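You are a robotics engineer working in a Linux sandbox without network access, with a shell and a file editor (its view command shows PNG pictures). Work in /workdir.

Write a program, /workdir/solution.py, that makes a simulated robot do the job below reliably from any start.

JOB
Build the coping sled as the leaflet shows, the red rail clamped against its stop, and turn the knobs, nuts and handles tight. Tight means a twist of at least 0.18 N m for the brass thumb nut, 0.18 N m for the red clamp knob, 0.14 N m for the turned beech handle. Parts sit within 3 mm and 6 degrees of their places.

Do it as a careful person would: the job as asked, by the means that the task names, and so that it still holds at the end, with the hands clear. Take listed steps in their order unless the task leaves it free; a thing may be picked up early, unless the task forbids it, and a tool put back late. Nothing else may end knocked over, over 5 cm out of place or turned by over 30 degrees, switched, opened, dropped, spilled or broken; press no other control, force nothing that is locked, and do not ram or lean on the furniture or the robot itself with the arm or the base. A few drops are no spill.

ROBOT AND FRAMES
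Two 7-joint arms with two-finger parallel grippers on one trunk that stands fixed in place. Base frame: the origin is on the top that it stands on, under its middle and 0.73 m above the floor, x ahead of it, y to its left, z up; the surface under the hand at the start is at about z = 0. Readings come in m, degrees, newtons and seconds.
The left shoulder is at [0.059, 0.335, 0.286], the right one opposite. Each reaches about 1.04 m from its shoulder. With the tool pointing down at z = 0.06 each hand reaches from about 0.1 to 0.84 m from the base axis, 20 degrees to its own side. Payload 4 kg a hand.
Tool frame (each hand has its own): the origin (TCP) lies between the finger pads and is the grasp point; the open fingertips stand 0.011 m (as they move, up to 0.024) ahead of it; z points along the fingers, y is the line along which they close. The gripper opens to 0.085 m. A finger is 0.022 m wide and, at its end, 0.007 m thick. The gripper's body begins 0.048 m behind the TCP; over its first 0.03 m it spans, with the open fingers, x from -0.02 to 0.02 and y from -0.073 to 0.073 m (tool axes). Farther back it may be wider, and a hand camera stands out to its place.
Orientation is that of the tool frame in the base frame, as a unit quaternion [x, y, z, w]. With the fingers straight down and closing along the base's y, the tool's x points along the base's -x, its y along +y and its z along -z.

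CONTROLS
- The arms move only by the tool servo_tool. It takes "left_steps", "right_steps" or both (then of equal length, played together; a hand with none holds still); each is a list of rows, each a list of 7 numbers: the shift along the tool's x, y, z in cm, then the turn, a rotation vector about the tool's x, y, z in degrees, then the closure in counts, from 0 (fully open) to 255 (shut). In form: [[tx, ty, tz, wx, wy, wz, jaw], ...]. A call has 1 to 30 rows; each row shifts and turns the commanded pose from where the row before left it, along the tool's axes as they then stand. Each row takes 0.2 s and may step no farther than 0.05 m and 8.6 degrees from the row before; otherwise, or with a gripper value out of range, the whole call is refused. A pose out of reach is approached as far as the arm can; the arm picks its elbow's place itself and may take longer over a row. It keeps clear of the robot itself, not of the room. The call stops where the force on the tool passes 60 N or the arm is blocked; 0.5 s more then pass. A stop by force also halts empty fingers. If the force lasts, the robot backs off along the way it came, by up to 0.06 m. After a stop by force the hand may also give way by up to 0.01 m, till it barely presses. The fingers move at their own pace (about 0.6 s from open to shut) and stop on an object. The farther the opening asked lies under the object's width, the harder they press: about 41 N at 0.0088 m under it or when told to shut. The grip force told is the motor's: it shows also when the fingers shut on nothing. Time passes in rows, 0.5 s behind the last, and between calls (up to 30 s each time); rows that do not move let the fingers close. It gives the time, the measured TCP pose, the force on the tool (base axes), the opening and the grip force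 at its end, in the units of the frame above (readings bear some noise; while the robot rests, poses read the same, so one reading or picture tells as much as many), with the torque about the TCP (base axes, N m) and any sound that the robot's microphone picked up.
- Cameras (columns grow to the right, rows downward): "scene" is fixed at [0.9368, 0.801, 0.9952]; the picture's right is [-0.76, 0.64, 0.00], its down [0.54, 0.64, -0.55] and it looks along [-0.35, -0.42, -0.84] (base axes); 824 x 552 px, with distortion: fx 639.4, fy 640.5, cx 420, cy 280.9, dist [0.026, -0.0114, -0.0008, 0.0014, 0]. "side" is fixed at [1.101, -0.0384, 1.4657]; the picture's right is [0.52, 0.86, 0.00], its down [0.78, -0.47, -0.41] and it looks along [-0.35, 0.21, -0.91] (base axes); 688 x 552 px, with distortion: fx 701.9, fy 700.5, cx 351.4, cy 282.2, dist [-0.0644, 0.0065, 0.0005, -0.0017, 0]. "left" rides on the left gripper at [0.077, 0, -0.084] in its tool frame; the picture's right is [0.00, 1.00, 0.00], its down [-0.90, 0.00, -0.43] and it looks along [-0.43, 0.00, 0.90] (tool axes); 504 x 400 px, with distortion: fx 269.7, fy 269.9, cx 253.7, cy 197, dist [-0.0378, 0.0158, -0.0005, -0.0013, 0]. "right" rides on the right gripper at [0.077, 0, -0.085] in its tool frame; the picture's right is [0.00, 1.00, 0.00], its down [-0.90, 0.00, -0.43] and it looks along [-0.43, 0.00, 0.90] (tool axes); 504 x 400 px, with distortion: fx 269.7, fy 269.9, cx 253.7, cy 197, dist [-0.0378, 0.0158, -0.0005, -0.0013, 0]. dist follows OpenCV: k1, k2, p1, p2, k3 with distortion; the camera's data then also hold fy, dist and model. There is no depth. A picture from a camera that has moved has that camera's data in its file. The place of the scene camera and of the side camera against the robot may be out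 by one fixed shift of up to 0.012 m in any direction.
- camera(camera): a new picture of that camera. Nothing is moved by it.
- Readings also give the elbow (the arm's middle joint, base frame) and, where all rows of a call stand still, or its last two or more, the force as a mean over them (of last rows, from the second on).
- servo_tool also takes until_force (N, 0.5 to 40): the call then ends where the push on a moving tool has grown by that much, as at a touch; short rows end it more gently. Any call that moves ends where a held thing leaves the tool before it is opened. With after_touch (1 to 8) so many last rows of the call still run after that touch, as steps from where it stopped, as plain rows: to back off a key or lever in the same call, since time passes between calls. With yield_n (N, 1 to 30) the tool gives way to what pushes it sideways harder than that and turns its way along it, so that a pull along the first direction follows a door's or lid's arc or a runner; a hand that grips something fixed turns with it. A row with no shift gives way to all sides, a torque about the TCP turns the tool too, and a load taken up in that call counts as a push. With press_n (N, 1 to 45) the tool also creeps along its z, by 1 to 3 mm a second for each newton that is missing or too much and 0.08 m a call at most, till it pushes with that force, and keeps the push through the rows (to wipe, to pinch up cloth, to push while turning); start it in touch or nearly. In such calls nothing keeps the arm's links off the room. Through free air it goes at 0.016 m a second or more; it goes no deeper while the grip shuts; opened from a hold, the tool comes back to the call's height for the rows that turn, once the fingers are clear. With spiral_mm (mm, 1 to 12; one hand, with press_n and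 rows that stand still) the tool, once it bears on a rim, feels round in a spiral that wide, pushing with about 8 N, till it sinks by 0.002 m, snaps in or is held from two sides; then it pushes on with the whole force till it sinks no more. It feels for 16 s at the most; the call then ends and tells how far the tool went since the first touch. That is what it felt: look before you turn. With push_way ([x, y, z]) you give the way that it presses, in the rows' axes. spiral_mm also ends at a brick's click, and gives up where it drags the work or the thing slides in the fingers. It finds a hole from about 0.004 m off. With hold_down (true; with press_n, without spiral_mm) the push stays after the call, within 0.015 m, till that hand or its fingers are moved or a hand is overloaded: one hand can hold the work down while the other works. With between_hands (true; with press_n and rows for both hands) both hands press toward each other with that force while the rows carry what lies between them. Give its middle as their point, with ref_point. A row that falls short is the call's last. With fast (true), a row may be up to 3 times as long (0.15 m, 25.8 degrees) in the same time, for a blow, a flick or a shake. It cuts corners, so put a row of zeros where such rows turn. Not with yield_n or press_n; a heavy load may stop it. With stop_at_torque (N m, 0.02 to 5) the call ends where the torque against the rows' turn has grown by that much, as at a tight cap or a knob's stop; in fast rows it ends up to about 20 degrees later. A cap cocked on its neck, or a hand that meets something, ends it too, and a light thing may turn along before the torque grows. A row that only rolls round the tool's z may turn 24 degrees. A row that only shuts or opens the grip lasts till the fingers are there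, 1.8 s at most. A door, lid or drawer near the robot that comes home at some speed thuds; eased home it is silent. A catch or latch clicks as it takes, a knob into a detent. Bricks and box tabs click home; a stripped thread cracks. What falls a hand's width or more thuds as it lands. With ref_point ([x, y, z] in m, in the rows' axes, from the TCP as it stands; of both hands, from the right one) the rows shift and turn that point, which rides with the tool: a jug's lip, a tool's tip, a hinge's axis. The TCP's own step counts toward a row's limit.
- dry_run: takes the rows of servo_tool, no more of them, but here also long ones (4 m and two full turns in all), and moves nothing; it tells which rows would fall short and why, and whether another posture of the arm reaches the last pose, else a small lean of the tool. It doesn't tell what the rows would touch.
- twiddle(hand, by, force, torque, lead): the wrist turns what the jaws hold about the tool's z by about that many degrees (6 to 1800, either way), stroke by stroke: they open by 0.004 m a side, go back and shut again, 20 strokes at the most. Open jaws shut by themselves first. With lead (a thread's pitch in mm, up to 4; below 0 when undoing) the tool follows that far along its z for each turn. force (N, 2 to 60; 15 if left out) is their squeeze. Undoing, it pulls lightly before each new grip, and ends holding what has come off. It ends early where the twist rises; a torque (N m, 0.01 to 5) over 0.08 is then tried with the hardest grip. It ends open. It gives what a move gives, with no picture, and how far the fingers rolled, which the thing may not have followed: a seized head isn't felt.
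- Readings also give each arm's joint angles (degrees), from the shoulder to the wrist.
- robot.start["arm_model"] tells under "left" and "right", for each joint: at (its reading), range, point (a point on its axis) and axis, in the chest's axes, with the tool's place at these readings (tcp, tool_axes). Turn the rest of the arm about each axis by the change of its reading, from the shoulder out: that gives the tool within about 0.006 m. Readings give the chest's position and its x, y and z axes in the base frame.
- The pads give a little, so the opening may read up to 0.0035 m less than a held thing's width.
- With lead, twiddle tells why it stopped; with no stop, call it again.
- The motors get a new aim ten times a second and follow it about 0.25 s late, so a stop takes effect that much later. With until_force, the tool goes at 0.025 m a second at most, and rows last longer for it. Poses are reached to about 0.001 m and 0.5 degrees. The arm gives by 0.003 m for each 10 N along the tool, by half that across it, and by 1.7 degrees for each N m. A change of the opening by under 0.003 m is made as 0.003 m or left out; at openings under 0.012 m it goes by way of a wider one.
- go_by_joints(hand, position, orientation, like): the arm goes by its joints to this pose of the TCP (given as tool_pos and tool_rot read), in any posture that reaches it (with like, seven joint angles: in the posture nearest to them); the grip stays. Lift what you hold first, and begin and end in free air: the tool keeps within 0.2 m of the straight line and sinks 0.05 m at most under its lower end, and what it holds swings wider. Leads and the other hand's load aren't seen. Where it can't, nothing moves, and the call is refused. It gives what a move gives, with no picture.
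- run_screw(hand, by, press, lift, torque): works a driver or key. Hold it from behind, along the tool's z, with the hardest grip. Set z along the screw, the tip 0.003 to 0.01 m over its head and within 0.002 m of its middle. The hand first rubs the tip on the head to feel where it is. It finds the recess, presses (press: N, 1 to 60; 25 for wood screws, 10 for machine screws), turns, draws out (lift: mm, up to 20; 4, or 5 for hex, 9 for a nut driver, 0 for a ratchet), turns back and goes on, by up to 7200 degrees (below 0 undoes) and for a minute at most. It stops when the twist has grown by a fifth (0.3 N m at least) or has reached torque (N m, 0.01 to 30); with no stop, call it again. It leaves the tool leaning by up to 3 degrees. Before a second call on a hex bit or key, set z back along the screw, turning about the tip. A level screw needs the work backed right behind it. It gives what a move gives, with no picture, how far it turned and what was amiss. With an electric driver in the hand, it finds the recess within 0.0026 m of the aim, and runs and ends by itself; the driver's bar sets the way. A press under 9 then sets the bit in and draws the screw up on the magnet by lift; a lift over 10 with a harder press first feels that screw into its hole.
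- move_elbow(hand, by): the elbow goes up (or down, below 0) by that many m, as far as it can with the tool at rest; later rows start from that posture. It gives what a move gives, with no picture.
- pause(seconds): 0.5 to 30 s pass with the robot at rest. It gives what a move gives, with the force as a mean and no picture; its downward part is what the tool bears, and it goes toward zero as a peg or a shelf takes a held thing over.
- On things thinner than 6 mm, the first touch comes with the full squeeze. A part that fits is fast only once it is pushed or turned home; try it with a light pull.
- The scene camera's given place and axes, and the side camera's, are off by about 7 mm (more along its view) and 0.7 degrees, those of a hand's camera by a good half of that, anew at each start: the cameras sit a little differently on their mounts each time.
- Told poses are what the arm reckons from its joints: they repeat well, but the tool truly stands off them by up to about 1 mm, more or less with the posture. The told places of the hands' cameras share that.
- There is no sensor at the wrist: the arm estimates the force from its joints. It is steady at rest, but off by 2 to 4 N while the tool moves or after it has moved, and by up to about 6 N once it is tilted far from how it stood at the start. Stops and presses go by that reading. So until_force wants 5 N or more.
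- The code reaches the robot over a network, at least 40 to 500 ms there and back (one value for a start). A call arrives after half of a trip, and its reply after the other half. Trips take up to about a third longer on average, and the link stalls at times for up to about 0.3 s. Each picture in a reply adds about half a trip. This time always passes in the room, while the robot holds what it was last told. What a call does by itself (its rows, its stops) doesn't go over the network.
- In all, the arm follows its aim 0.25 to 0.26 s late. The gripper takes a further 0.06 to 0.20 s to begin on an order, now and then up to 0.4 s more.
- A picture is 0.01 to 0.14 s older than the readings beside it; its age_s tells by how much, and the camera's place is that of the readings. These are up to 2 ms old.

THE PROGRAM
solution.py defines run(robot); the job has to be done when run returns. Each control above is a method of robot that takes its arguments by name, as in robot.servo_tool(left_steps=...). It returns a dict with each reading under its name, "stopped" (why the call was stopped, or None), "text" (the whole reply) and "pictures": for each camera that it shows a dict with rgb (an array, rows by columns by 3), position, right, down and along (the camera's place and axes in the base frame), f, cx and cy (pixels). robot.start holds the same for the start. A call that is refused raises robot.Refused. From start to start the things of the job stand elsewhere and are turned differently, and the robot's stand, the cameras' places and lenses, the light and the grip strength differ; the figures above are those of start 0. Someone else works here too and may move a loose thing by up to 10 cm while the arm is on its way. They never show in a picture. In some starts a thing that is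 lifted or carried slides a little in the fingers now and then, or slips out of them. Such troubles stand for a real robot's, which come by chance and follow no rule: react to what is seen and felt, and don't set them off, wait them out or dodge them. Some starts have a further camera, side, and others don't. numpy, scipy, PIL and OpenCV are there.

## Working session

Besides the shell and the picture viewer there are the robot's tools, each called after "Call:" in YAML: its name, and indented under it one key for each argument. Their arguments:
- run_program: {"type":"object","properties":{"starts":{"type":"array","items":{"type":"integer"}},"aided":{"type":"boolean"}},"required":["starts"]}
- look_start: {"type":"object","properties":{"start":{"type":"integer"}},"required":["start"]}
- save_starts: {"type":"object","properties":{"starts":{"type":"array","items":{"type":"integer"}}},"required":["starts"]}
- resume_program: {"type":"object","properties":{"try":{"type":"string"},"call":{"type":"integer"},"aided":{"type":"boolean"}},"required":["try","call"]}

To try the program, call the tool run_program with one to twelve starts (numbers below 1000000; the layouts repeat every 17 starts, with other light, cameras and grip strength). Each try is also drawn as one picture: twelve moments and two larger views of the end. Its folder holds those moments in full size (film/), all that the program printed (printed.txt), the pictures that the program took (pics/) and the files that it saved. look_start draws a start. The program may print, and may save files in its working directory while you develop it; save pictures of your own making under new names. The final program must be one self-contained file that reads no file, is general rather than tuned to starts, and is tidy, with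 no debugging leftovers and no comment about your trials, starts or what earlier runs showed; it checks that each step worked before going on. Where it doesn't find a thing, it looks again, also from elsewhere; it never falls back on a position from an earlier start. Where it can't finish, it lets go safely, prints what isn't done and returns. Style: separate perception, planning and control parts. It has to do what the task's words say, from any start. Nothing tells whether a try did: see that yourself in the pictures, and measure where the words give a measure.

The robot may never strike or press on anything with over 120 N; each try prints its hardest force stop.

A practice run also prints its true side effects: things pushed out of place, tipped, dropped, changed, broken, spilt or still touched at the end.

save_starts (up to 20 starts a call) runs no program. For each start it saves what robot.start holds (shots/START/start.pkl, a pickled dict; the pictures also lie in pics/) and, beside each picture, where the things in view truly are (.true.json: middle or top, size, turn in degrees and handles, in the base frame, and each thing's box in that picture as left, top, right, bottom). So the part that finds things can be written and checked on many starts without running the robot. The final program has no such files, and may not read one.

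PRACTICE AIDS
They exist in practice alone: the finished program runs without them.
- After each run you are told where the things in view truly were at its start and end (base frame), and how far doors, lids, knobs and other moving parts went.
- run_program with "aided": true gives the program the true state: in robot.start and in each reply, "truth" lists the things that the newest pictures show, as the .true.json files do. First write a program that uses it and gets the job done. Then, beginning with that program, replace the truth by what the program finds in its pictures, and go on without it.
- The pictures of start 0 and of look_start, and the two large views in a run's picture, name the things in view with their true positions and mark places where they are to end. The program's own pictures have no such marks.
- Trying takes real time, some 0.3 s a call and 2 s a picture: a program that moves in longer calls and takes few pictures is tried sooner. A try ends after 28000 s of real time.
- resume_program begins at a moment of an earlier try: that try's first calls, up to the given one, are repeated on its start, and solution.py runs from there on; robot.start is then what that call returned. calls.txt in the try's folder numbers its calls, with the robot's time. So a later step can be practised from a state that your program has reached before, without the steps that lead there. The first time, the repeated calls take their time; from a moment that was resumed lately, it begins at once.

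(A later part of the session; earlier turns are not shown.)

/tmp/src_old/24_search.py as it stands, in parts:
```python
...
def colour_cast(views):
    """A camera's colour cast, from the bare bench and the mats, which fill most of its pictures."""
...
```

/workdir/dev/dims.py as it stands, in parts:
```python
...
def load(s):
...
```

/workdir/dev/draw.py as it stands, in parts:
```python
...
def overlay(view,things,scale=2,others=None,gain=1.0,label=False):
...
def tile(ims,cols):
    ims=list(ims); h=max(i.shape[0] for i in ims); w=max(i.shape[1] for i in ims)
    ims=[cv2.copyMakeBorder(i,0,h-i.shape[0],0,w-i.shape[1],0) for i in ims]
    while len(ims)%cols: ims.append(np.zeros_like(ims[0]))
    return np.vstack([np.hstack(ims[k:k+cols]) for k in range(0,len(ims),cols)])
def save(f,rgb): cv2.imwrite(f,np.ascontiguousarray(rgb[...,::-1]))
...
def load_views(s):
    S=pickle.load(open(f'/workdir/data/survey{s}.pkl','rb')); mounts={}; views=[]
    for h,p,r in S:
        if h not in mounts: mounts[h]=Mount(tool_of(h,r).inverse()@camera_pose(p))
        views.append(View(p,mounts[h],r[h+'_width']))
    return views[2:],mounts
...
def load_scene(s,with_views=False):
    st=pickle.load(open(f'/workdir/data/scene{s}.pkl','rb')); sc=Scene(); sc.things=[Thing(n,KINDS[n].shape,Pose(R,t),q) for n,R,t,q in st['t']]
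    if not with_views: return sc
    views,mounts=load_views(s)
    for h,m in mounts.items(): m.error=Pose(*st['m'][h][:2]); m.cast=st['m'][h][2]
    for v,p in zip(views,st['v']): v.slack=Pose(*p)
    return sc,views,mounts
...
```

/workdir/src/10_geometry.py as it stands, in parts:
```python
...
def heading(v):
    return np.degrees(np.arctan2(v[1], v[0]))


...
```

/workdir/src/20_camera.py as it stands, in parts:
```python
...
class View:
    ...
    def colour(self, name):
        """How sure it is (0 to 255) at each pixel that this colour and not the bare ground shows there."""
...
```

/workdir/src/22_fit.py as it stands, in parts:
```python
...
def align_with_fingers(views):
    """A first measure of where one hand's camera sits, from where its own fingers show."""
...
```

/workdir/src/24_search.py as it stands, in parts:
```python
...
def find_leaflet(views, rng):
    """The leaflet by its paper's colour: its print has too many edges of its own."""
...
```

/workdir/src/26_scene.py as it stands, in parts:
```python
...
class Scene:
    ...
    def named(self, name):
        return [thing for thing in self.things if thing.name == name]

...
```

```bash
cd /workdir && cat src/22_fit.py src/24_search.py src/26_scene.py
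```

```text
def near(pose, degrees, shift, axes=np.eye(3)):
    """A prior that keeps a fit near a pose, with the spreads of its turns about and its shifts along the axes."""
    spreads = np.r_[np.broadcast_to(np.radians(degrees), 3), np.broadcast_to(shift, 3)]
    rows = np.kron(np.eye(2), axes.T) * 2 / spreads[:, None]
    return lambda fitted: (rows, rows @ pose.step_from(fitted))


def levelled(pose):
    """The nearest pose that stands level on the bench."""
    return Pose(swing(pose.axis, UP) @ pose.R, pose.t * (1, 1, 0))


def on_bench(pose):
    """The prior of a board."""
    return near(levelled(pose), (0.02, 0.02, 90), (1, 1, 0.00005))(pose)


def fit(thing, views, others=(), prior=None, reaches=(5, 3, 2, 2, 1.5)):
    """Moves a thing until its outline lies on the edges in the views. The prior gives (rows, misses) for a pose."""
    for reach in reaches:
        normal, right = np.diag([30.0] * 3 + [3e4] * 3), np.zeros(6)
        for view in views:
            edges = find_edges(thing, view, others, reach)
            rows, weights = edges.rows(thing.pose.t), edges.weights(0.7 * reach)
            normal += rows.T @ (rows * weights[:, None])
            right += rows.T @ (edges.offsets * weights)
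        if prior:
            rows, misses = prior(thing.pose)
            normal += rows.T @ rows
            right += rows.T @ misses
        thing = thing.at(thing.pose.nudged(np.linalg.solve(normal, right)))
    return thing


def judge(thing, views, others):
    """Sets the thing's score (the share of its outline that shows, less for a wrong colour); gives the evidence."""
    matched = expected = 0.0
    colours = []
    core = thing.pose(thing.shape.core)
    for view in views:
        edges = find_edges(thing, view, others, 2)
        matched += edges.matches(1.15)
        expected += edges.expected.sum()
        rows, columns, shown = view.cells(view.project(core))
        shown &= ~hidden(core, view.pose.t, others)
        colours += list(view.colour(thing.kind.colour)[rows, columns][shown] / 255)
    colour = (np.sum(colours) + 0.5) / (len(colours) + 3)
    enough = 0.05 if thing.kind.colour == "metal" else 0.4
    thing.score = matched / (expected + 5) * (0.4 + 0.6 * min(colour / enough, 1))
    return (thing.score - 0.3) * expected


def camera_rows(edges, view):
    """How the offsets answer to a turn and a shift of the camera along its own axes."""
    return -edges.rows(view.pose.t) @ np.kron(np.eye(2), view.told.R)


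def mount_prior(mount):
    return near(Pose(), 0.8, 0.008)(mount.error)


def align_with_fingers(views):
    """A first measure of where one hand's camera sits, from where its own fingers show."""
    mount, fingers = views[0].mount, [view.fingers for view in views]

    def agreement(shift):
        mount.error = Pose(t=shift)
        return sum(find_edges(thing, view, [], 3).matches(2.8) for thing, view in zip(fingers[:3], views))

    steps = np.arange(-8, 9, 2) * MM
    mount.error = Pose(t=max(itertools.product(steps, steps, (-0.005, 0, 0.005)), key=agreement))
    for reach in (4, 3, 2, 2, 1.5, 1.5):
        rows, misses = mount_prior(mount)
        normal, right = rows.T @ rows, rows.T @ misses
        for thing, view in zip(fingers, views):
            edges = find_edges(thing, view, [], reach)
            rows, weights = camera_rows(edges, view), edges.weights(0.7 * reach) / len(views)
            normal += rows.T @ (rows * weights[:, None])
            right += rows.T @ (edges.offsets * weights)
        mount.error = mount.error.nudged(np.linalg.solve(normal, right))


def colour_cast(views):
    """A camera's colour cast, from the bare bench, the mats and the base, which fill most of its pictures."""
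    seen = np.vstack([view.tints[~view.blind][::173, :2] for view in views])
    middles = np.array([COLOURS[name][0][:2] for name in GROUND_COLOURS])

    def likelihood(cast):
        misses = ((seen[:, None] - middles - cast) ** 2).sum(-1)
        return np.log(0.02 + np.exp(-misses / 0.045 ** 2) @ (1, 0.6, 0.2)).sum()

    cast = np.array(max(itertools.product(np.arange(-0.24, 0.25, 0.03), repeat=2), key=likelihood))
    for radius in (0.07, 0.05, 0.04):
        misses = np.vstack([seen - middle - cast for middle in middles[:2]])
        cast += np.median(misses[np.linalg.norm(misses, axis=1) < radius], axis=0)
    return tuple(cast)


def calibrate(views, things, reaches):
    """Fits the cameras' mounts, each view's slack and the things' poses together."""
    mounts = list({id(view.mount): view.mount for view in views}.values())
    fitted = [thing for thing in things if thing.name != "leaflet"]
    block = {id(item): np.arange(6 * k, 6 * k + 6) for k, item in enumerate(mounts + views + fitted)}

    def add(items, rows, misses, weights=1.0):
        index = np.concatenate([block[id(item)] for item in items])
        normal[np.ix_(index, index)] += (rows.T * weights) @ rows
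        right[index] += (rows.T * weights) @ misses

    for reach in reaches:
        normal, right = np.zeros((6 * len(block),) * 2), np.zeros(6 * len(block))
        for mount in mounts:
            add([mount], *mount_prior(mount))
        for thing in fitted:
            add([thing], *(on_bench if thing.kind.form == "board" else near(thing.pose, 10, 0.02))(thing.pose))
        for view in views:
            add([view], *near(Pose(), 0.07, 0.0006)(view.slack))
            edges = find_edges(view.fingers, view, [], reach)
            add([view.mount], camera_rows(edges, view), edges.offsets, 0.3 * edges.weights(0.6 * reach))
            for thing in fitted:
                if view.inside(view.project(thing.pose.t), -150):
                    edges = find_edges(thing, view, [other for other in things if other is not thing], reach)
                    rows = np.hstack([camera_rows(edges, view)] * 2 + [edges.rows(thing.pose.t)])
                    add([view.mount, view, thing], rows, edges.offsets, edges.weights(0.6 * reach))
        step = np.linalg.solve(normal, right)
        for mount in mounts:
            mount.error = mount.error.nudged(step[block[id(mount)]])
        for view in views:
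            view.slack = view.slack.nudged(step[block[id(view)]])
        for thing in fitted:
            thing.pose = thing.pose.nudged(step[block[id(thing)]])


def best_views(views, thing, count):
    """The views that show a thing largest and most fully."""
    points = thing.pose(thing.shape.core)
    merit = [view.cells(view.project(points))[2].mean() ** 2 / np.linalg.norm(view.pose.t - thing.pose.t)
             for view in views]
    return [views[k] for k in np.argsort(merit)[::-1][:count] if merit[k] > 0.25 * max(merit) > 0]


def rough_scores(kind, poses, views, blur, rng):
    """How well each of many poses agrees with edges and colour in the views."""
    core = kind.shape.core.astype(np.float32)
    edge_sum, edge_count, colour_sum, colour_count = np.zeros((4, len(poses.t)))
    for view in views:
        camera = view.pose
        turned = (camera.R.T @ poses.R).transpose(0, 2, 1).astype(np.float32)
        origin = camera.local(poses.t)[:, None].astype(np.float32)
        points, tangents, weight = kind.shape.sample(100, rng).outline(-(turned @ origin[:, 0, :, None])[..., 0])
        points, tangents = points @ turned + origin, tangents @ turned
        run = tangents[..., :2] * points[..., 2:] - points[..., :2] * tangents[..., 2:]
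        direction = np.rint(np.arctan2(run[..., 1], run[..., 0]) * (EDGE_DIRECTIONS / np.pi)).astype(np.int32)
        rows, columns, shown = view.cells(view.pixels(points))
        distance = view.edge_distances[direction % EDGE_DIRECTIONS, rows, columns] / np.float32(4 * blur)
        edge_sum += (weight * shown / (1 + distance ** 2)).sum(1)
        edge_count += (weight * (0.3 + 0.7 * shown)).sum(1)
        rows, columns, shown = view.cells(view.pixels(core @ turned + origin))
        colour_sum += (view.colour(kind.colour)[rows, columns] * shown).sum(1) / 255
        colour_count += shown.sum(1)
    colour_weight = 0.2 if kind.colour == "metal" else 0.25 * blur
    return edge_sum / (edge_count + 5) + colour_weight * colour_sum / (colour_count + 5)


def evolve(poses, score, spreads, blurs, rng, families=12, children=14):
    """The best few poses, best first, after the best of a crowd have bred for some generations."""
    for generation, blur in enumerate(blurs):
        scores = score(poses, blur)
        if generation == 0:
            best = np.argsort(-scores)[:families]
        else:
            best = scores.reshape(families, children).argmax(1) + np.arange(families) * children
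        parents = poses[best[np.argsort(-scores[best])]]
        steps = rng.normal(size=(families, children, 6)) * blur @ spreads
        steps[:, 0] = 0
        poses = parents[np.repeat(np.arange(families), children)].nudged(steps.reshape(-1, 6))
    return [parents[k] for k in range(families)]


def resting_poses(kind, spot, ground, count, rng):
    """Random poses in which a thing might rest near a spot."""
    if kind.form == "round":
        tilt = rng.choice([0, 180, 90, 82, -1], count, p=[0.25, 0.1, 0.3, 0.05, 0.3])
        tilt = np.where(tilt < 0, np.degrees(np.arccos(rng.uniform(-1, 1, count))), tilt)
        spin = rng.uniform(0, 360, count)
    elif kind.form == "block":
        tilt = rng.choice([0, 90, -1], count, p=[0.6, 0.1, 0.3])
        spin = np.where(tilt == 90, 0, rng.uniform(0, 360, count))
        tilt = np.where(tilt < 0, rng.uniform(0, 25, count), tilt)
    else:
        tilt = spin = np.zeros(count)
    rotations = Rotation.from_euler("ZYZ", np.c_[rng.uniform(0, 360, count), tilt, spin], degrees=True).as_matrix()
    shifts = np.c_[spot[:2] + rng.normal(0, 0.002 + 0.12 * kind.shape.radius, (count, 2)), np.zeros(count)]
    if kind.form != "board":
        under = ground.height(shifts + rng.normal(0, 0.003, (count, 3)))
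        shifts -= (rotations @ kind.shape.solids[0].centre) * (1, 1, 0)
        shifts[:, 2] = under - (kind.shape.corners @ rotations[:, 2].T).min(0)
        shifts[:, 2] += (rng.random(count) < 0.3) * rng.uniform(0, 0.012, count)
        shifts[:, 2] -= (tilt % 90 != 0) * rng.random(count) * under.clip(0, 0.009)
    return Pose(rotations, shifts)


def same_pose(kind, a, b, shift, degrees):
    axis = 2 if kind.form == "round" else 1
    apart = angle_between(a.R[:, axis], b.R[:, axis])
    if kind.either_way_up:
        apart = min(apart, 180 - apart)
    return np.linalg.norm(a.t - b.t) < shift and apart < degrees


def neighbours(thing, things):
    return [other for other in things if other is not thing and
            np.linalg.norm(other.pose.t - thing.pose.t) < other.shape.radius + thing.shape.radius + 0.06]


def find_near(name, spot, views, known, ground, rng, effort=1):
    """The best fitting pose of a kind of thing near a spot: a crowd of poses evolves, and its best are fitted."""
    kind = KINDS[name]
    guess = Thing(name, kind.shape, Pose(t=spot))
    views, others, size = best_views(views, guess, 5), neighbours(guess, known), kind.shape.radius
    if len(views) < 2:
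        return guess
    free = np.array([0, 0, 1, 1, 1, 0] if kind.form == "board" else [0.6, 0.6, 1, 1, 1, 0.7])
    crowd = evolve(resting_poses(kind, spot, ground, 900 * effort, rng),
                   lambda poses, blur: rough_scores(kind, poses, views, blur, rng),
                   np.diag(free * 0.0005 * np.repeat([1 / size, 1], 3)),
                   (8, 8, 5, 4, 3, 2, 2, 1.5) if size > 0.055 else (4, 3, 3, 2, 2, 1.5, 1.5), rng, 12 * effort)
    starts = []
    for pose in crowd:
        if len(starts) < 2 + effort and not any(same_pose(kind, pose, other, 0.004, 20) for other in starts):
            starts.append(pose)
    if kind.form == "board":
        starts += [starts[0].turned(UP, yaw) for yaw in (90, 180, 270)]
    found = [fit(guess.at(pose), views, others, on_bench if kind.form == "board" else None,
                 (8, 5, 3, 2, 1.5) if size > 0.055 else (3, 2, 2, 1.5)) for pose in starts]
    best = max(found, key=lambda thing: judge(thing, views, others))
    if kind.form == "round" and not kind.either_way_up:
        centre = kind.shape.solids[0].centre * (name != "handle")
        flipped = fit(best.at(best.pose @ Pose(turn(EAST, 180), 2 * centre)), views, others, None, (3, 2, 2, 1.5))
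        best = max((best, flipped), key=lambda thing: judge(thing, views, others))
    if kind.either_way_up and best.pose.tilt > 90:
        best.pose = best.pose.turned(NORTH, 180)
    return best


def find_leaflet(views, rng):
    """The leaflet by its paper's colour: its print has too many edges of its own."""
    shape = KINDS["leaflet"].shape
    face = shape.solids[0].corners[shape.solids[0].corners[:, 2].argsort()]
    foot, up, across = face[:4].mean(0), unit(face[4:].mean(0) - face[:4].mean(0)), np.ptp(face[:, 1]) / 2

    def score(poses, blur):
        band = 0.004 * blur
        side, rise = rng.uniform(-across - band, across + band, 40 * 4), rng.uniform(-band, 0.22, 40 * 4)
        side[:40], side[40:80] = (sign * across + rng.uniform(-band, band, 40) for sign in (-1, 1))
        rise[80:140] = rng.uniform(-band, band, 60)
        sign = np.where((np.abs(side) < across) & (rise > 0), 1, -1)
        points = foot + np.outer(side, NORTH) + np.outer(rise, up)
        points, total = points @ poses.R.transpose(0, 2, 1) + poses.t[:, None], 0
        for view in views:
            rows, columns, shown = view.cells(view.project(points))
            paper = view.colour("paper")[rows, columns] / 255 - view.colour("bench")[rows, columns] / 255
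            total = total + (shown * paper * sign).sum(1)
        return total

    count = 1200
    start = Pose(Rotation.from_euler("z", rng.uniform(-35, 35, (count, 1)), degrees=True).as_matrix(),
                 rng.uniform((0.15, -0.3, 0), (0.45, 0.6, 0), (count, 3)))
    spreads = np.diag([0, 0, 0.006, 0.001, 0.002, 0])
    pose = evolve(start, score, spreads, (20, 14, 10, 7, 5, 4, 3, 2, 2, 1.5), rng, 5, 30)[0]
    return Thing("leaflet", shape, pose, 1.0)


def likely_spots(name, views, known, ground, area, by_colour):
    """Places in the area where the views agree on the thing's colour, or on edges, that no known thing explains."""
    kind = KINDS[name]
    step = 0.006 if kind.form == "board" else 0.003
    grid = np.stack(np.meshgrid(np.arange(*area[0], step), np.arange(*area[1], step), [0.0], indexing="ij"), -1)[:, :, 0]
    extent = np.ptp(kind.shape.solids[0].corners, axis=0)
    heights = {0.008} if kind.form == "board" else {min(extent) / 2, kind.height / 2 + kind.shape.solids[0].centre[2]}
    if name in ("washer", "visor", "pillar"):
        heights.add(kind.height + 0.008 * (name != "pillar"))
    floor = ground.height(grid)
    points = grid + (floor + np.array(sorted(heights))[:, None, None])[..., None] * UP
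    total, seen = np.zeros((2,) + points.shape[:-1])
    for view in views:
        explained = np.zeros(view.size, bool)
        for thing in known:
            plate = thing.kind.form == "board" and thing.name != "leaflet" and kind.form != "board"
            explained |= view.silhouette(thing.pose, thing.shape.solids[int(plate):], 2)
        signs = view.colour(kind.colour) / 255 if by_colour else view.edge_distances.min(0) < 14
        rows, columns, shown = view.cells(view.project(points))
        weight = (shown & ~explained[rows, columns]) * 0.08 / ((points - view.pose.t) ** 2).sum(-1)
        total += weight * signs[rows, columns]
        seen += weight
    blur = 0.28 * np.sqrt(extent[0] * extent[1]) / step
    merit = np.max([cv2.GaussianBlur(share, (0, 0), blur) for share in total / (seen + 0.7)], axis=0)
    peaks = np.argwhere((merit == ndimage.maximum_filter(merit, 7)) & (merit > 0.03))
    return [grid[cell] + UP * (floor[cell] + 0.012) for cell in sorted(map(tuple, peaks), key=lambda c: -merit[c])]


def promising(name, spots, views, ground, rng):
    """The spots in the order of a quick trial of poses at each."""
    kind = KINDS[name]

    def trial(spot):
        close = best_views(views, Thing(name, kind.shape, Pose(t=spot)), 4)
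        return rough_scores(kind, resting_poses(kind, spot, ground, 400, rng), close, 2.5, rng).max()

    return sorted(spots, key=trial, reverse=True)


def overlaps(thing, other):
    """Whether two finds claim the same space."""
    return any((b.distance(a.pose(a.shape.core)) < 0).mean() > 0.25 for a, b in ((thing, other), (other, thing)))


def find_all(name, wanted, views, known, ground, area, rng, thorough):
    """Up to so many things of one kind in the area, besides the known ones. Only a thorough search gives weak finds."""
    kind, found = KINDS[name], []
    spots = likely_spots(name, views, known, ground, area, True)[:12 if thorough else wanted + 3]
    if thorough and kind.form != "board":
        spots += likely_spots(name, views, known, ground, area, False)[:30]
        spots = promising(name, spots, views, ground, rng)[:wanted + 5]
    for spot in spots:
        clear = [thing for thing in found if thing.score > kind.clear_score]
        if len(clear) >= wanted:
            break
        if any(thing.distance(spot[None])[0] < 0.004 for thing in clear):
            continue
        thing = find_near(name, spot, views, known, ground, rng, 2 if thorough else 1)
        if thing.score > kind.clear_score - 0.15 * thorough and not any(overlaps(thing, other) for other in known):
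            if all(thing.score > other.score for other in found if overlaps(thing, other)):
                found = [other for other in found if not overlaps(thing, other)] + [thing]
    return sorted(found, key=lambda thing: -thing.score)[:wanted]


BENCH_AREA = ((0.30, 0.78), (-0.37, 0.80))


class Scene:
    """What is known of the bench: the things on it, and how the hands' cameras see them."""

    def __init__(self):
        self.things = []
        self.rng = np.random.default_rng(0)

    def named(self, name):
        return [thing for thing in self.things if thing.name == name]

    @property
    def base(self):
        return self.named("base")[0]

    def missing(self, held=None):
        counts = {name: kind.count - len(self.named(name)) - (name == held) for name, kind in KINDS.items()}
        return {name: count for name, count in counts.items() if count > 0}

    def relief(self, without=None):
        return Relief([thing for thing in self.things if thing is not without])

    def ground(self):
        """What a loose thing may lie on."""
        return Relief([thing for thing in self.things if thing.name != "leaflet" and
                       (thing.kind.form == "board" or thing.on_base and thing.kind.form == "block")], True)

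    def learn(self, views):
        """Calibrates the cameras on the first views of the bench and finds everything in them."""
        for mount in {id(view.mount): view.mount for view in views}.values():
            own = [view for view in views if view.mount is mount]
            align_with_fingers(own[:6])
            mount.cast = colour_cast(own)
        self.things = [find_leaflet(views, self.rng)]
        self.search(views, BENCH_AREA, ["base", "pin mat", "block mat"])
        calibrate(views, self.things, (5, 4, 3, 2))
        self.search(views, BENCH_AREA)
        calibrate(views, self.things, (2, 1.5))

    def search(self, views, area, names=None, held=None):
        """Looks in the views for what is missing: first for plain cases, then thoroughly."""
        for thorough in (False, True):
            for name, count in self.missing(held and held.name).items():
                if names is None or name in names:
                    known = self.things + [held.at(view.tool @ held.pose) for view in views if held]
                    self.things += find_all(name, count, views, known, self.ground(), area, self.rng, thorough)
```

```bash
cd /workdir && cat dev/lib.py dev/draw.py dev/t4.py dev/basic.py dev/exp.py; cat solution.py | head -60
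```

```text
import glob as _g
for _f in sorted(_g.glob('/workdir/src/*.py')):
    exec(compile(open(_f).read(),_f,'exec'))
from lib import *
import pickle, json, glob
NAME={'sled base':'base','amber visor':'visor','red trial rail':'rail','pine backer block':'backer','clamp bar':'bar','walnut fence block':'fence','yellow locking peg':'peg','black collar':'collar','visor pillar':'pillar','nylon washer':'washer','brass thumb nut':'nut'}
def overlay(view,things,scale=2,others=None,gain=1.0,label=False):
    im=cv2.resize(np.clip(view.smooth*gain,0,255).astype(np.uint8),None,fx=scale,fy=scale,interpolation=cv2.INTER_CUBIC)
    for t in things:
        e=find_edges(t,view,[o for o in (things if others is None else others) if o is not t],2)
        uv=(view.project(e.points)+0.5)*scale-0.5
        good=e.clearness*np.exp(-e.offsets**2/2)
        for (u,v),g in zip(uv,good): cv2.circle(im,(int(round(u*8)),int(round(v*8))),8 if scale>1 else 5,(0,255,0) if g>0.4 else (255,0,255),-1,cv2.LINE_AA,3)
        if label and len(uv): cv2.putText(im,f'{t.name[:4]}{t.score:.2f}',(int(uv[:,0].min()),int(uv[:,1].min())-3),0,0.4,(255,255,0),1)
    return im
def patch(view,things,centre,half=40,scale=3,gain=1.0,others=None):
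    im=overlay(view,things,scale,others=others,gain=gain); u,v=(view.project(centre)*scale).astype(int); h=half*scale
    im=cv2.copyMakeBorder(im,h,h,h,h,0); u=int(np.clip(u,0,504*scale)); v=int(np.clip(v,0,400*scale))
    return im[v:v+2*h,u:u+2*h]
def tile(ims,cols):
    ims=list(ims); h=max(i.shape[0] for i in ims); w=max(i.shape[1] for i in ims)
    ims=[cv2.copyMakeBorder(i,0,h-i.shape[0],0,w-i.shape[1],0) for i in ims]
    while len(ims)%cols: ims.append(np.zeros_like(ims[0]))
    return np.vstack([np.hstack(ims[k:k+cols]) for k in range(0,len(ims),cols)])
def save(f,rgb): cv2.imwrite(f,np.ascontiguousarray(rgb[...,::-1]))
def truth(s):
    seen={}
    for f in glob.glob(f'/workdir/shots/{s%17}/pics/*.true.json'):
        for t in json.load(open(f))['things']: seen[(t['name'],tuple(t['centre']))]=t
    return list(seen.values())
def tool_of(h,r): return Pose(Rotation.from_quat(r[h+'_tool_rot']).as_matrix(),r[h+'_tool_pos'])
def load_views(s):
    S=pickle.load(open(f'/workdir/data/survey{s}.pkl','rb')); mounts={}; views=[]
    for h,p,r in S:
        if h not in mounts: mounts[h]=Mount(tool_of(h,r).inverse()@camera_pose(p))
        views.append(View(p,mounts[h],r[h+'_width']))
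    return views[2:],mounts
def store_scene(s,sc,views,mounts):
    pickle.dump(dict(m={h:(m.error.R,m.error.t,m.cast) for h,m in mounts.items()},v=[(v.slack.R,v.slack.t) for v in views],t=[(t.name,t.pose.R,t.pose.t,t.score) for t in sc.things]),open(f'/workdir/data/scene{s}.pkl','wb'))
def load_scene(s,with_views=False):
    st=pickle.load(open(f'/workdir/data/scene{s}.pkl','rb')); sc=Scene(); sc.things=[Thing(n,KINDS[n].shape,Pose(R,t),q) for n,R,t,q in st['t']]
    if not with_views: return sc
    views,mounts=load_views(s)
    for h,m in mounts.items(): m.error=Pose(*st['m'][h][:2]); m.cast=st['m'][h][2]
    for v,p in zip(views,st['v']): v.slack=Pose(*p)
    return sc,views,mounts
def against_truth(s,things):
    msg=''
    for t in truth(s):
        n=NAME[t['name']]; c=np.array(t['centre'])*[1,1,n!='base']
        d=min([(np.linalg.norm(k.pose.t-c),k.pose.tilt) for k in things if k.name==n]+[(9,0)])
        f=(lambda a:min(a,180-a)) if KINDS[n].either_way_up else (lambda a:a)
        if d[0]>0.0028 or abs(f(d[1])-f(t['tilt']))>4: msg+=f" [{n} off {d[0]*1000:.0f} tilt {d[1]:.0f}/{t['tilt']}]"
    return msg
from draw import *
import time,sys
def detect(s):
    t0=time.time(); views,mounts=load_views(s); sc=Scene(); sc.learn(views); store_scene(s,sc,views,mounts)
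    old=pickle.load(open(f'/workdir/data/state{s}.pkl','rb'))['m']
    dm=max(np.linalg.norm(mounts[h].error.t-old[h][1]) for h in mounts)*1000
    lf=sc.named('leaflet')[0].pose
    return f"{s} t={time.time()-t0:.0f} dm={dm:.1f} leaf {lf.t[:2].round(3)} {heading(lf.R[:,0]):.0f} miss={sc.missing()} "+' '.join(f'{k.name[:3]}{k.score:.2f}'.replace('0.','.') for k in sc.things if k.score<k.kind.clear_score+0.04)+against_truth(s,sc.things)
if __name__=='__main__':
    from multiprocessing import Pool
    with Pool(2) as P:
        for r in P.imap(detect,eval(sys.argv[1])): print(r,flush=True)
import numpy as np, os, time, sys, pickle, json
from scipy.spatial.transform import Rotation as Rot
DOWN=np.diag([-1.,1,-1])
CAM=np.array([0.077,0,-0.084])
def Rz(a): return Rot.from_euler('z',a,degrees=True).as_matrix()
def Ry(a): return Rot.from_euler('y',a,degrees=True).as_matrix()
def Rx(a): return Rot.from_euler('x',a,degrees=True).as_matrix()
class Arm:
    def __init__(s, robot, hand):
        s.r=robot; s.h=hand; s.upd(robot.start); s.jaw=0; s.cp=s.p.copy(); s.cR=s.R.copy()
    def upd(s, rep):
        s.p=np.array(rep[s.h+'_tool_pos']); s.R=Rot.from_quat(rep[s.h+'_tool_rot']).as_matrix(); s.rep=rep
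    def go(s,p,R,step=0.04,hold=0,frm='meas',**kw):
        p=np.array(p,float)
        p0,R0=(s.p,s.R) if frm=='meas' else (s.cp,s.cR)
        rv=Rot.from_matrix(R0.T@R).as_rotvec()
        n=int(max(1,np.ceil(np.linalg.norm(p-p0)/step),np.ceil(np.degrees(np.linalg.norm(rv))/8.0)))
        rows=[];Rc=R0
        for i in range(n):
            d=Rc.T@((p-p0)/n)
            rows.append(list(d*100)+list(np.degrees(rv/n))+[s.jaw])
            Rc=Rc@Rot.from_rotvec(rv/n).as_matrix()
        rows+=[[0]*6+[s.jaw]]*hold
        for i in range(0,len(rows),30):
            rep=s.r.servo_tool(**{s.h+'_steps':[[float(v) for v in r] for r in rows[i:i+30]]},**kw)
        s.cp=p; s.cR=R
        s.upd(rep); return rep
    def rows(s,rows,**kw):
        rep=s.r.servo_tool(**{s.h+'_steps':[[float(v) for v in r] for r in rows]},**kw); s.upd(rep); return rep
    def err(s):
        return np.round((s.p-s.cp)*1000,1), np.round(np.degrees(Rot.from_matrix(s.R@s.cR.T).as_rotvec()),2)
    def pic(s):
        rep=s.r.camera(camera=s.h); return rep

SH={'left':np.array([0.06,0.33,0.2858]),'right':np.array([0.06,-0.33,0.2858])}
L1,L2,LW=0.4208,0.3143,0.3095
def unit(v): return v/np.linalg.norm(v)
def posture(hand,p,R):
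    S=SH[hand]; z=R[:,2]; W=p-LW*z; v=W-S; d=np.linalg.norm(v); u=v/d
    n=unit(np.cross([0,0,1.],u)); up=np.cross(u,n)
    c=np.clip((L1**2+d*d-L2**2)/(2*L1*d),-1,1)
    E=S+L1*(c*u+np.sqrt(1-c*c)*up); f=unit(W-E)
    a6=unit(np.cross(f,z)); j6=np.degrees(np.arccos(f@z))
    j5=np.degrees(np.arctan2(np.cross(n,a6)@f,n@a6))
    y=-R[:,1]; j7=np.degrees(np.arctan2(np.cross(a6,y)@z,a6@y))
    return dict(d=d,E=E,j5=j5,j6=j6,j7=j7)
def travel(A,p,R,hold=0,step=0.045):
    p=np.array(p,float); h=A.h
    j0=posture(h,A.p,A.R)['j7']; real=A.rep[h+'_joint angles'][6]*(1 if h=='left' else -1)
    j0+=360*np.round((real-j0)/360); j1=posture(h,p,R)['j7']
    z0,z1=A.R[:,2],R[:,2]; ax=np.cross(z0,z1); ang=np.arctan2(np.linalg.norm(ax),z0@z1); ax=ax/(np.linalg.norm(ax)+1e-12)
    Rs=Rot.from_rotvec(ax*ang).as_matrix()@A.R
    roll=np.degrees(Rot.from_matrix(Rs.T@R).as_rotvec()[2])
    js=posture(h,p,Rs)['j7']; js+=360*np.round((j0-js)/360)
    roll+=360*np.round((j1-js-roll)/360)
    n=int(max(1,np.ceil(np.linalg.norm(p-A.p)/step),np.ceil(np.hypot(np.degrees(ang),roll)/8.3)))
    rows=[];pc,Rc=A.p,A.R
    for i in range(1,n+1):
        t=i/n; pn=A.p+(p-A.p)*t; Rn=Rot.from_rotvec(ax*ang*t).as_matrix()@A.R@Rz(roll*t)
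        rows.append(list(Rc.T@(pn-pc)*100)+list(np.degrees(Rot.from_matrix(Rc.T@Rn).as_rotvec()))+[A.jaw]); pc,Rc=pn,Rn
    rows+=[[0]*6+[A.jaw]]*hold
    for i in range(0,len(rows),30): rep=A.rows(rows[i:i+30])
    A.cp,A.cR=p,R
    return rep
from basic import *
import re
def state(s): return pickle.load(open(f'/workdir/data/state{s}.pkl','rb'))['t']
def get(s,name,k=0): return [(R,t) for n,R,t in state(s) if n==name][k]
def yaw_of(R): return np.degrees(np.arctan2(R[1,0],R[0,0]))
def tip(w): return 0.011+np.sqrt(0.0575**2-(0.037-(0.085-w)/2)**2)-0.044
def counts(w): return int(round(255*(1-w/0.0851)))
def extra(rep):
    return ' | '.join(l for l in rep['text'].split('\n') if l.strip() and not re.match(r'(left_|right_|chest|clock)',l))
def show(A,tag):
    r=A.rep;h=A.h
    print(tag,'t',r['clock'],'p',r[h+'_tool_pos'],'F',r[h+'_contact_force'],'T',r[h+'_torque'],'w',r[h+'_width'],'g',r[h+'_grasp_force'],'j7',r[h+'_joint angles'][6],extra(r)[:400],flush=True)
def jaw(A,w,n=1):
    A.jaw=counts(w); A.rows([[0]*6+[A.jaw]]*n)
def exact(A,p,R):
    travel(A,p,R,hold=1); A.go(p,R,hold=1)
def up(A,z): A.go([A.p[0],A.p[1],z],A.R)
def twid(A,**k):
    A.upd(A.r.twiddle(hand=A.h,**k)); A.jaw=counts(A.rep[A.h+'_width']); show(A,f'twiddle {k}')
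import sys; sys.path.insert(0,'/workdir/dev')
from exp import *
def run(robot):
    L=Arm(robot,'left'); L.jaw=counts(0.05)
    def roll(deg,step=24,hold=0,**k):
        n=int(np.ceil(abs(deg)/step)); return L.rows([[0,0,0,0,0,deg/n,L.jaw]]*n+[[0]*6+[L.jaw]]*hold,**k)
    def sh(tag,full=False):
        r=L.rep; print(tag,r['clock'],'z',round(L.p[2]*1000,1),'yaw',round(yaw_of(L.R),1),'Fz',r['left_contact_force'][2],'Tz',r['left_torque'][2],'w',r['left_width'],(r['left_joint angles'],r['left_elbow']) if full else '',r['stopped'] and r['stopped'][:50] or '','CRACK' if 'crack' in r['text'] else '',flush=True)
    sh('start',1)
    roll(-300); L.upd(robot.move_elbow(hand='left',by=0.3)); sh('elbow',1); jaw(L,0.028); z0=L.p[2]
    roll(300,press_n=10); sh('stroke',1)
    L.rows([[0,0,-0.3,0,0,0,L.jaw]]); jaw(L,0.05); sh('open'); roll(-300); L.go([L.p[0],L.p[1],z0-0.001],L.R); jaw(L,0.028); sh('regrip',1)
    for q in range(24):
        roll(30 if q<4 else 10,step=10,hold=2,press_n=25); sh('turn')
        if 'crack' in L.rep['text']: print(extra(L.rep)); break
    L.rows([[0,0,-0.7,0,0,0,L.jaw]]); jaw(L,0.06); up(L,0.16); L.pic()
    R=Arm(robot,'right'); out=[]
    def pic(A):
        rep=A.pic(); out.append((A.h,rep['pictures'][A.h],{**{k:v for k,v in R.rep.items() if k.startswith('right')},**{k:v for k,v in L.rep.items() if k.startswith('left')}}))
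    travel(L,[0.52,0.3,0.2],Rz(180)@DOWN)
    travel(R,[0.52,0.0,0.36],Rz(-90)@Ry(80)@DOWN,hold=1)
    pic(R)
    travel(L,[0.52,0.3,0.2],Rz(-90)@DOWN,hold=1); pic(R)
    jaw(L,0.0); pic(R)
    pickle.dump(out,open('hand.pkl','wb'))
```

View /workdir/start0/pics/000_scene.png

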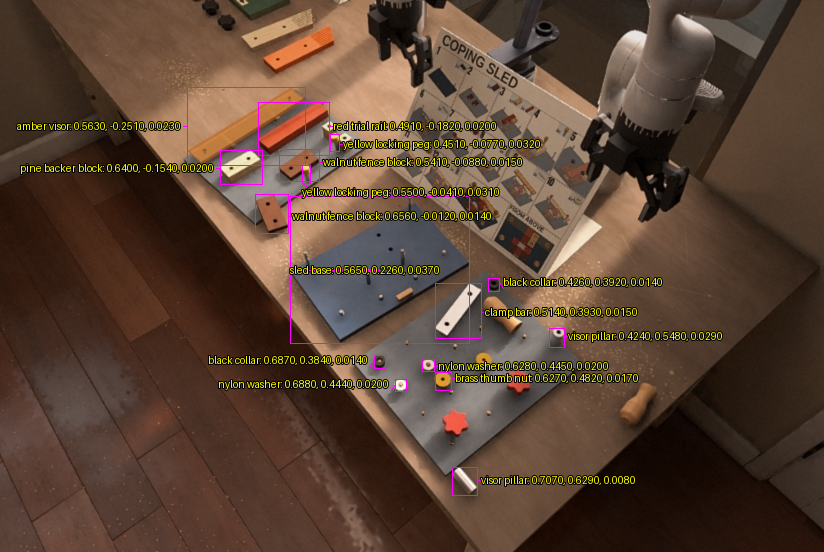

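```bash
cd /workdir/dev && export OMP_NUM_THREADS=1 OPENBLAS_NUM_THREADS=1 && cat > t9.py <<'E'
from draw import *
import sys
s=int(sys.argv[1])
sc,views,mounts=load_scene(s,True)
ims=[]
for k in (0,1,2,3,4,9,10,12,13,14):
    v=views[k]; a=overlay(v,sc.named('leaflet'),1)
    b=np.dstack([v.colour('paper'),v.colour('bench'),v.colour('mat')])
    ims+= [cv2.resize(a,None,fx=.6,fy=.6),cv2.resize(b,None,fx=.6,fy=.6)]
save('/tmp/a.png',tile(ims,4))
E
python3 t9.py 3
```

```text
(no output)
```

View /tmp/a.png

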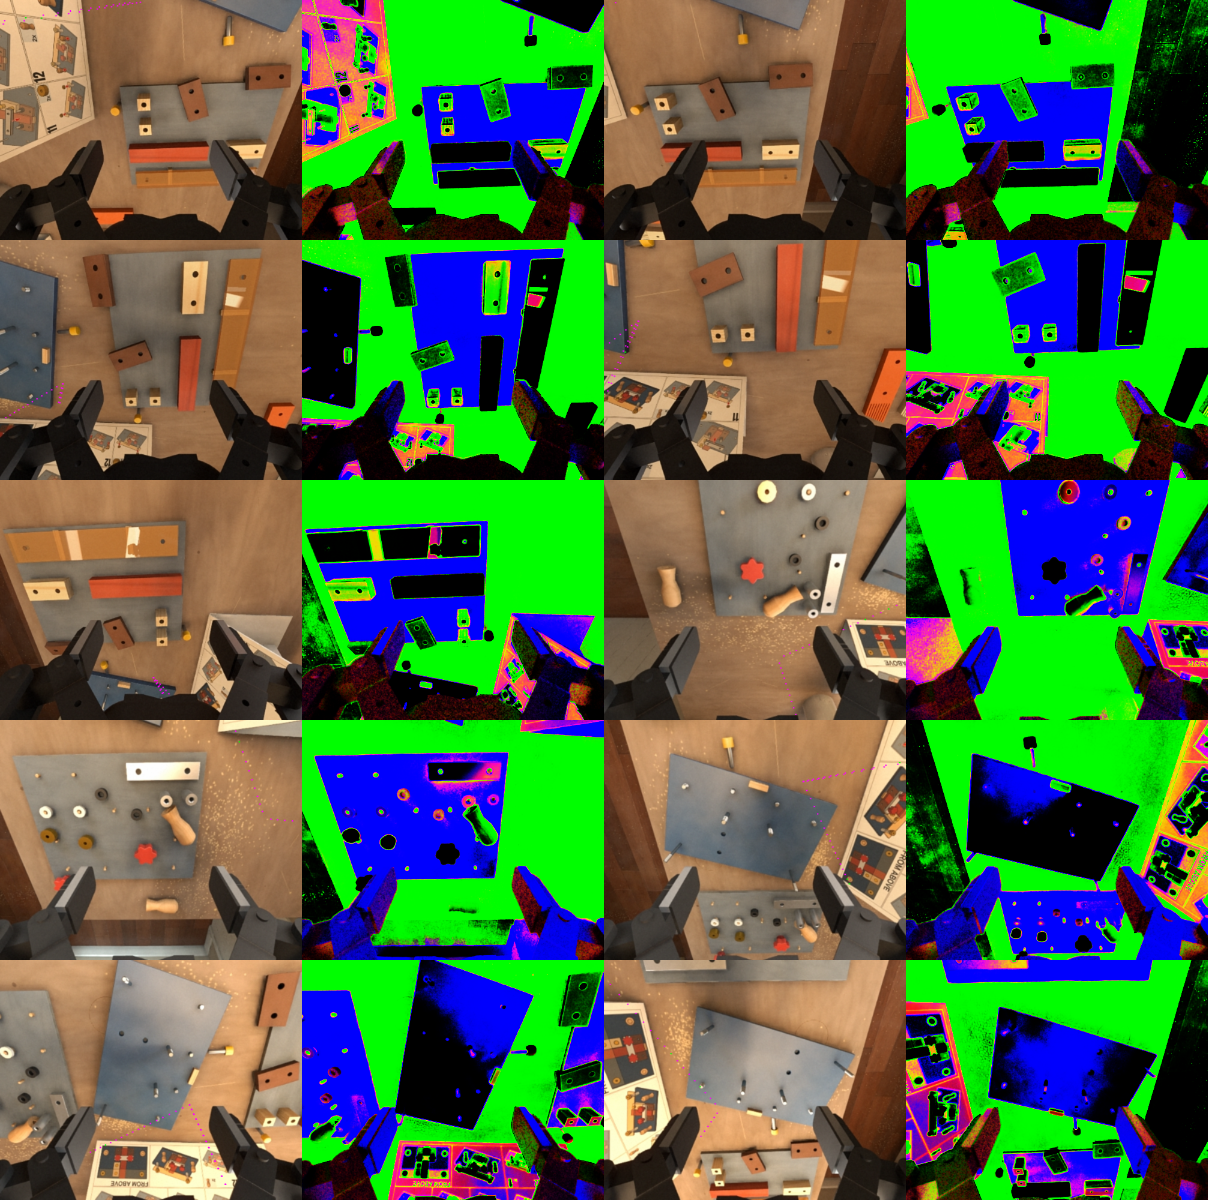

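```bash
cd /workdir && export OMP_NUM_THREADS=1 OPENBLAS_NUM_THREADS=1 && python3 - <<'E'
import re
p='src/24_search.py'; s=open(p).read()
s=s.replace("""        sign = np.where((np.abs(side) < across) & (rise > 0), 1, -1)
""","""        within = (np.abs(side) < across) & (rise > 0)
""")
s=s.replace("""            paper = view.colour("paper")[rows, columns] / 255 - view.colour("bench")[rows, columns] / 255
            total = total + (shown * paper * sign).sum(1)
""","""            paper, bench = (view.colour(name)[rows, columns] / 255 for name in ("paper", "bench"))
            total = total + (shown * np.where(within, paper - 0.3 * bench, -paper)).sum(1)
""")
open(p,'w').write(s)
E
cd dev && cat > t10.py <<'E'
from draw import *
import sys,time
def one(s):
    views,mounts=load_views(s)
    old=pickle.load(open(f'/workdir/data/state{s}.pkl','rb'))['m']
    msg=''
    for h,m in mounts.items():
        own=[v for v in views if v.mount is m]; align_with_fingers(own[:6]); m.cast=colour_cast(own)
        msg+=f" {h[0]} {((m.error.t-old[h][1])*1000).round(1)} {np.degrees(Rotation.from_matrix(m.error.R@old[h][0].T).as_rotvec()).round(1)}"
    t0=time.time(); lf=find_leaflet(views,np.random.default_rng(0)); p=lf.pose
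    save(f'/tmp/lf{s}.png',tile([overlay(views[k],[lf],1)[::2,::2] for k in (0,3,13,14)],4))
    return f"{s} {time.time()-t0:.1f} {p.t[:2].round(3)} {heading(p.R[:,0]):.0f}"+msg
from multiprocessing import Pool
with Pool(2) as P:
    for r in P.imap(one,eval(sys.argv[1])): print(r,flush=True)
E
python3 t10.py "range(17)"
```

```text
0 1.2 [0.307 0.223] 5 l [ 0.7 -1.8  3.6] [-0.1 -0.3  0.1] r [-0.   0.2 -0.2] [ 0.1 -0.  -0.1]
1 1.3 [0.263 0.227] 10 l [ 0.4 -0.5  2. ] [0.3 0.2 0.7] r [ 0.5 -0.  -0. ] [-0.1 -0.2  0.1]
2 1.3 [0.282 0.25 ] 5 l [ 0.2 -0.1  0. ] [-0.1  0.   0.2] r [ 0.2 -0.7  1.6] [ 0.  -0.1 -0. ]
3 1.3 [0.292 0.117] -2 l [-0.1  0.3 -0.4] [ 0.2  0.  -0. ] r [1.8 0.4 0.9] [ 0.1 -0.5  0.4]
4 1.3 [0.291 0.189] -2 l [-1.6  1.7  0.9] [0.6 0.4 0. ] r [ 0.2 -0.2 -0.1] [-0.1 -0.1 -0. ]
5 1.5 [0.299 0.206] -0 l [ 0.5 -1.2  2.3] [-0.  -0.   0.5] r [1.9 0.7 0.9] [ 0.1 -0.6  0.2]
6 1.3 [0.292 0.16 ] 1 l [ 0.1  0.2 -0.1] [ 0.1 -0.1 -0. ] r [ 0.2 -0.8  1.8] [0.  0.1 0.3]
7 1.3 [0.419 0.57 ] 14 l [ 0.2  0.2 -0.3] [ 0.1 -0.   0.1] r [ 0.1 -0.1 -0.3] [-0.  -0.1  0. ]
8 1.3 [0.444 0.271] -14 l [0.7 0.  3.1] [0.3 0.2 0.5] r [-0.   0.2 -0.3] [0.2 0.  0. ]
9 1.2 [ 0.11  -0.498] -25 l [ 0.2  0.6 -0.3] [0.3 0.  0.3] r [ 0.5 -0.9  2.2] [0.1 0.  0.5]
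10 1.2 [0.313 0.128] -2 l [-1.3 -0.2  4.3] [ 0.3  0.2 -0.1] r [ 1. -0.  3.] [0.2 0.1 0.4]
11 1.2 [0.209 0.197] 26 l [ 0.   0.2 -0.2] [ 0.2 -0.1 -0.1] r [0.7 0.4 1.6] [-0.1 -0.   0. ]
12 1.3 [0.285 0.257] 0 l [-1.3  0.8 -0.5] [-0.3  0.2 -0.3] r [ 0.2 -0.6  0.9] [-0.1  0.2  0.6]
13 1.5 [0.305 0.226] -3 l [-0.6 -0.9  1.6] [-0.1  0.2 -0.2] r [ 0.7 -0.4  3.8] [-0.   0.3  0.5]
14 1.4 [ 0.116 -0.489] 35 l [0.  0.4 0. ] [ 0.2 -0.  -0. ] r [ 1.1  1.4 -0.5] [-0.1 -0.3 -0.2]
15 1.4 [0.448 0.374] -13 l [ 0.  -0.8  1.6] [ 0.1 -0.1 -0.2] r [-0.3  0.2 -0.3] [ 0.1  0.1 -0.1]
16 1.3 [0.173 0.386] 44 l [-0.  -0.1  0.2] [-0.1 -0.  -0.1] r [-0.5 -1.   2.4] [ 0.1 -0.  -0.5]
```

```bash
cd /workdir/dev && export OMP_NUM_THREADS=1 OPENBLAS_NUM_THREADS=1 && cat > t9.py <<'E'
from draw import *
import sys
ims=[]
for s in eval(sys.argv[1]):
    views,mounts=load_views(s)
    for h,m in mounts.items(): m.cast=colour_cast([v for v in views if v.mount is m])
    for k in (0,13,14):
        v=views[k]; a=v.smooth.astype(np.uint8)
        b=np.dstack([v.colour('paper'),v.colour('bench'),v.colour('mat')])
        ims+= [cv2.resize(a,None,fx=.4,fy=.4),cv2.resize(b,None,fx=.4,fy=.4)]
save('/tmp/a.png',tile(ims,6))
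E
python3 t9.py "[7,8,9,11,14,15,16]"
```

```text
(no output)
```

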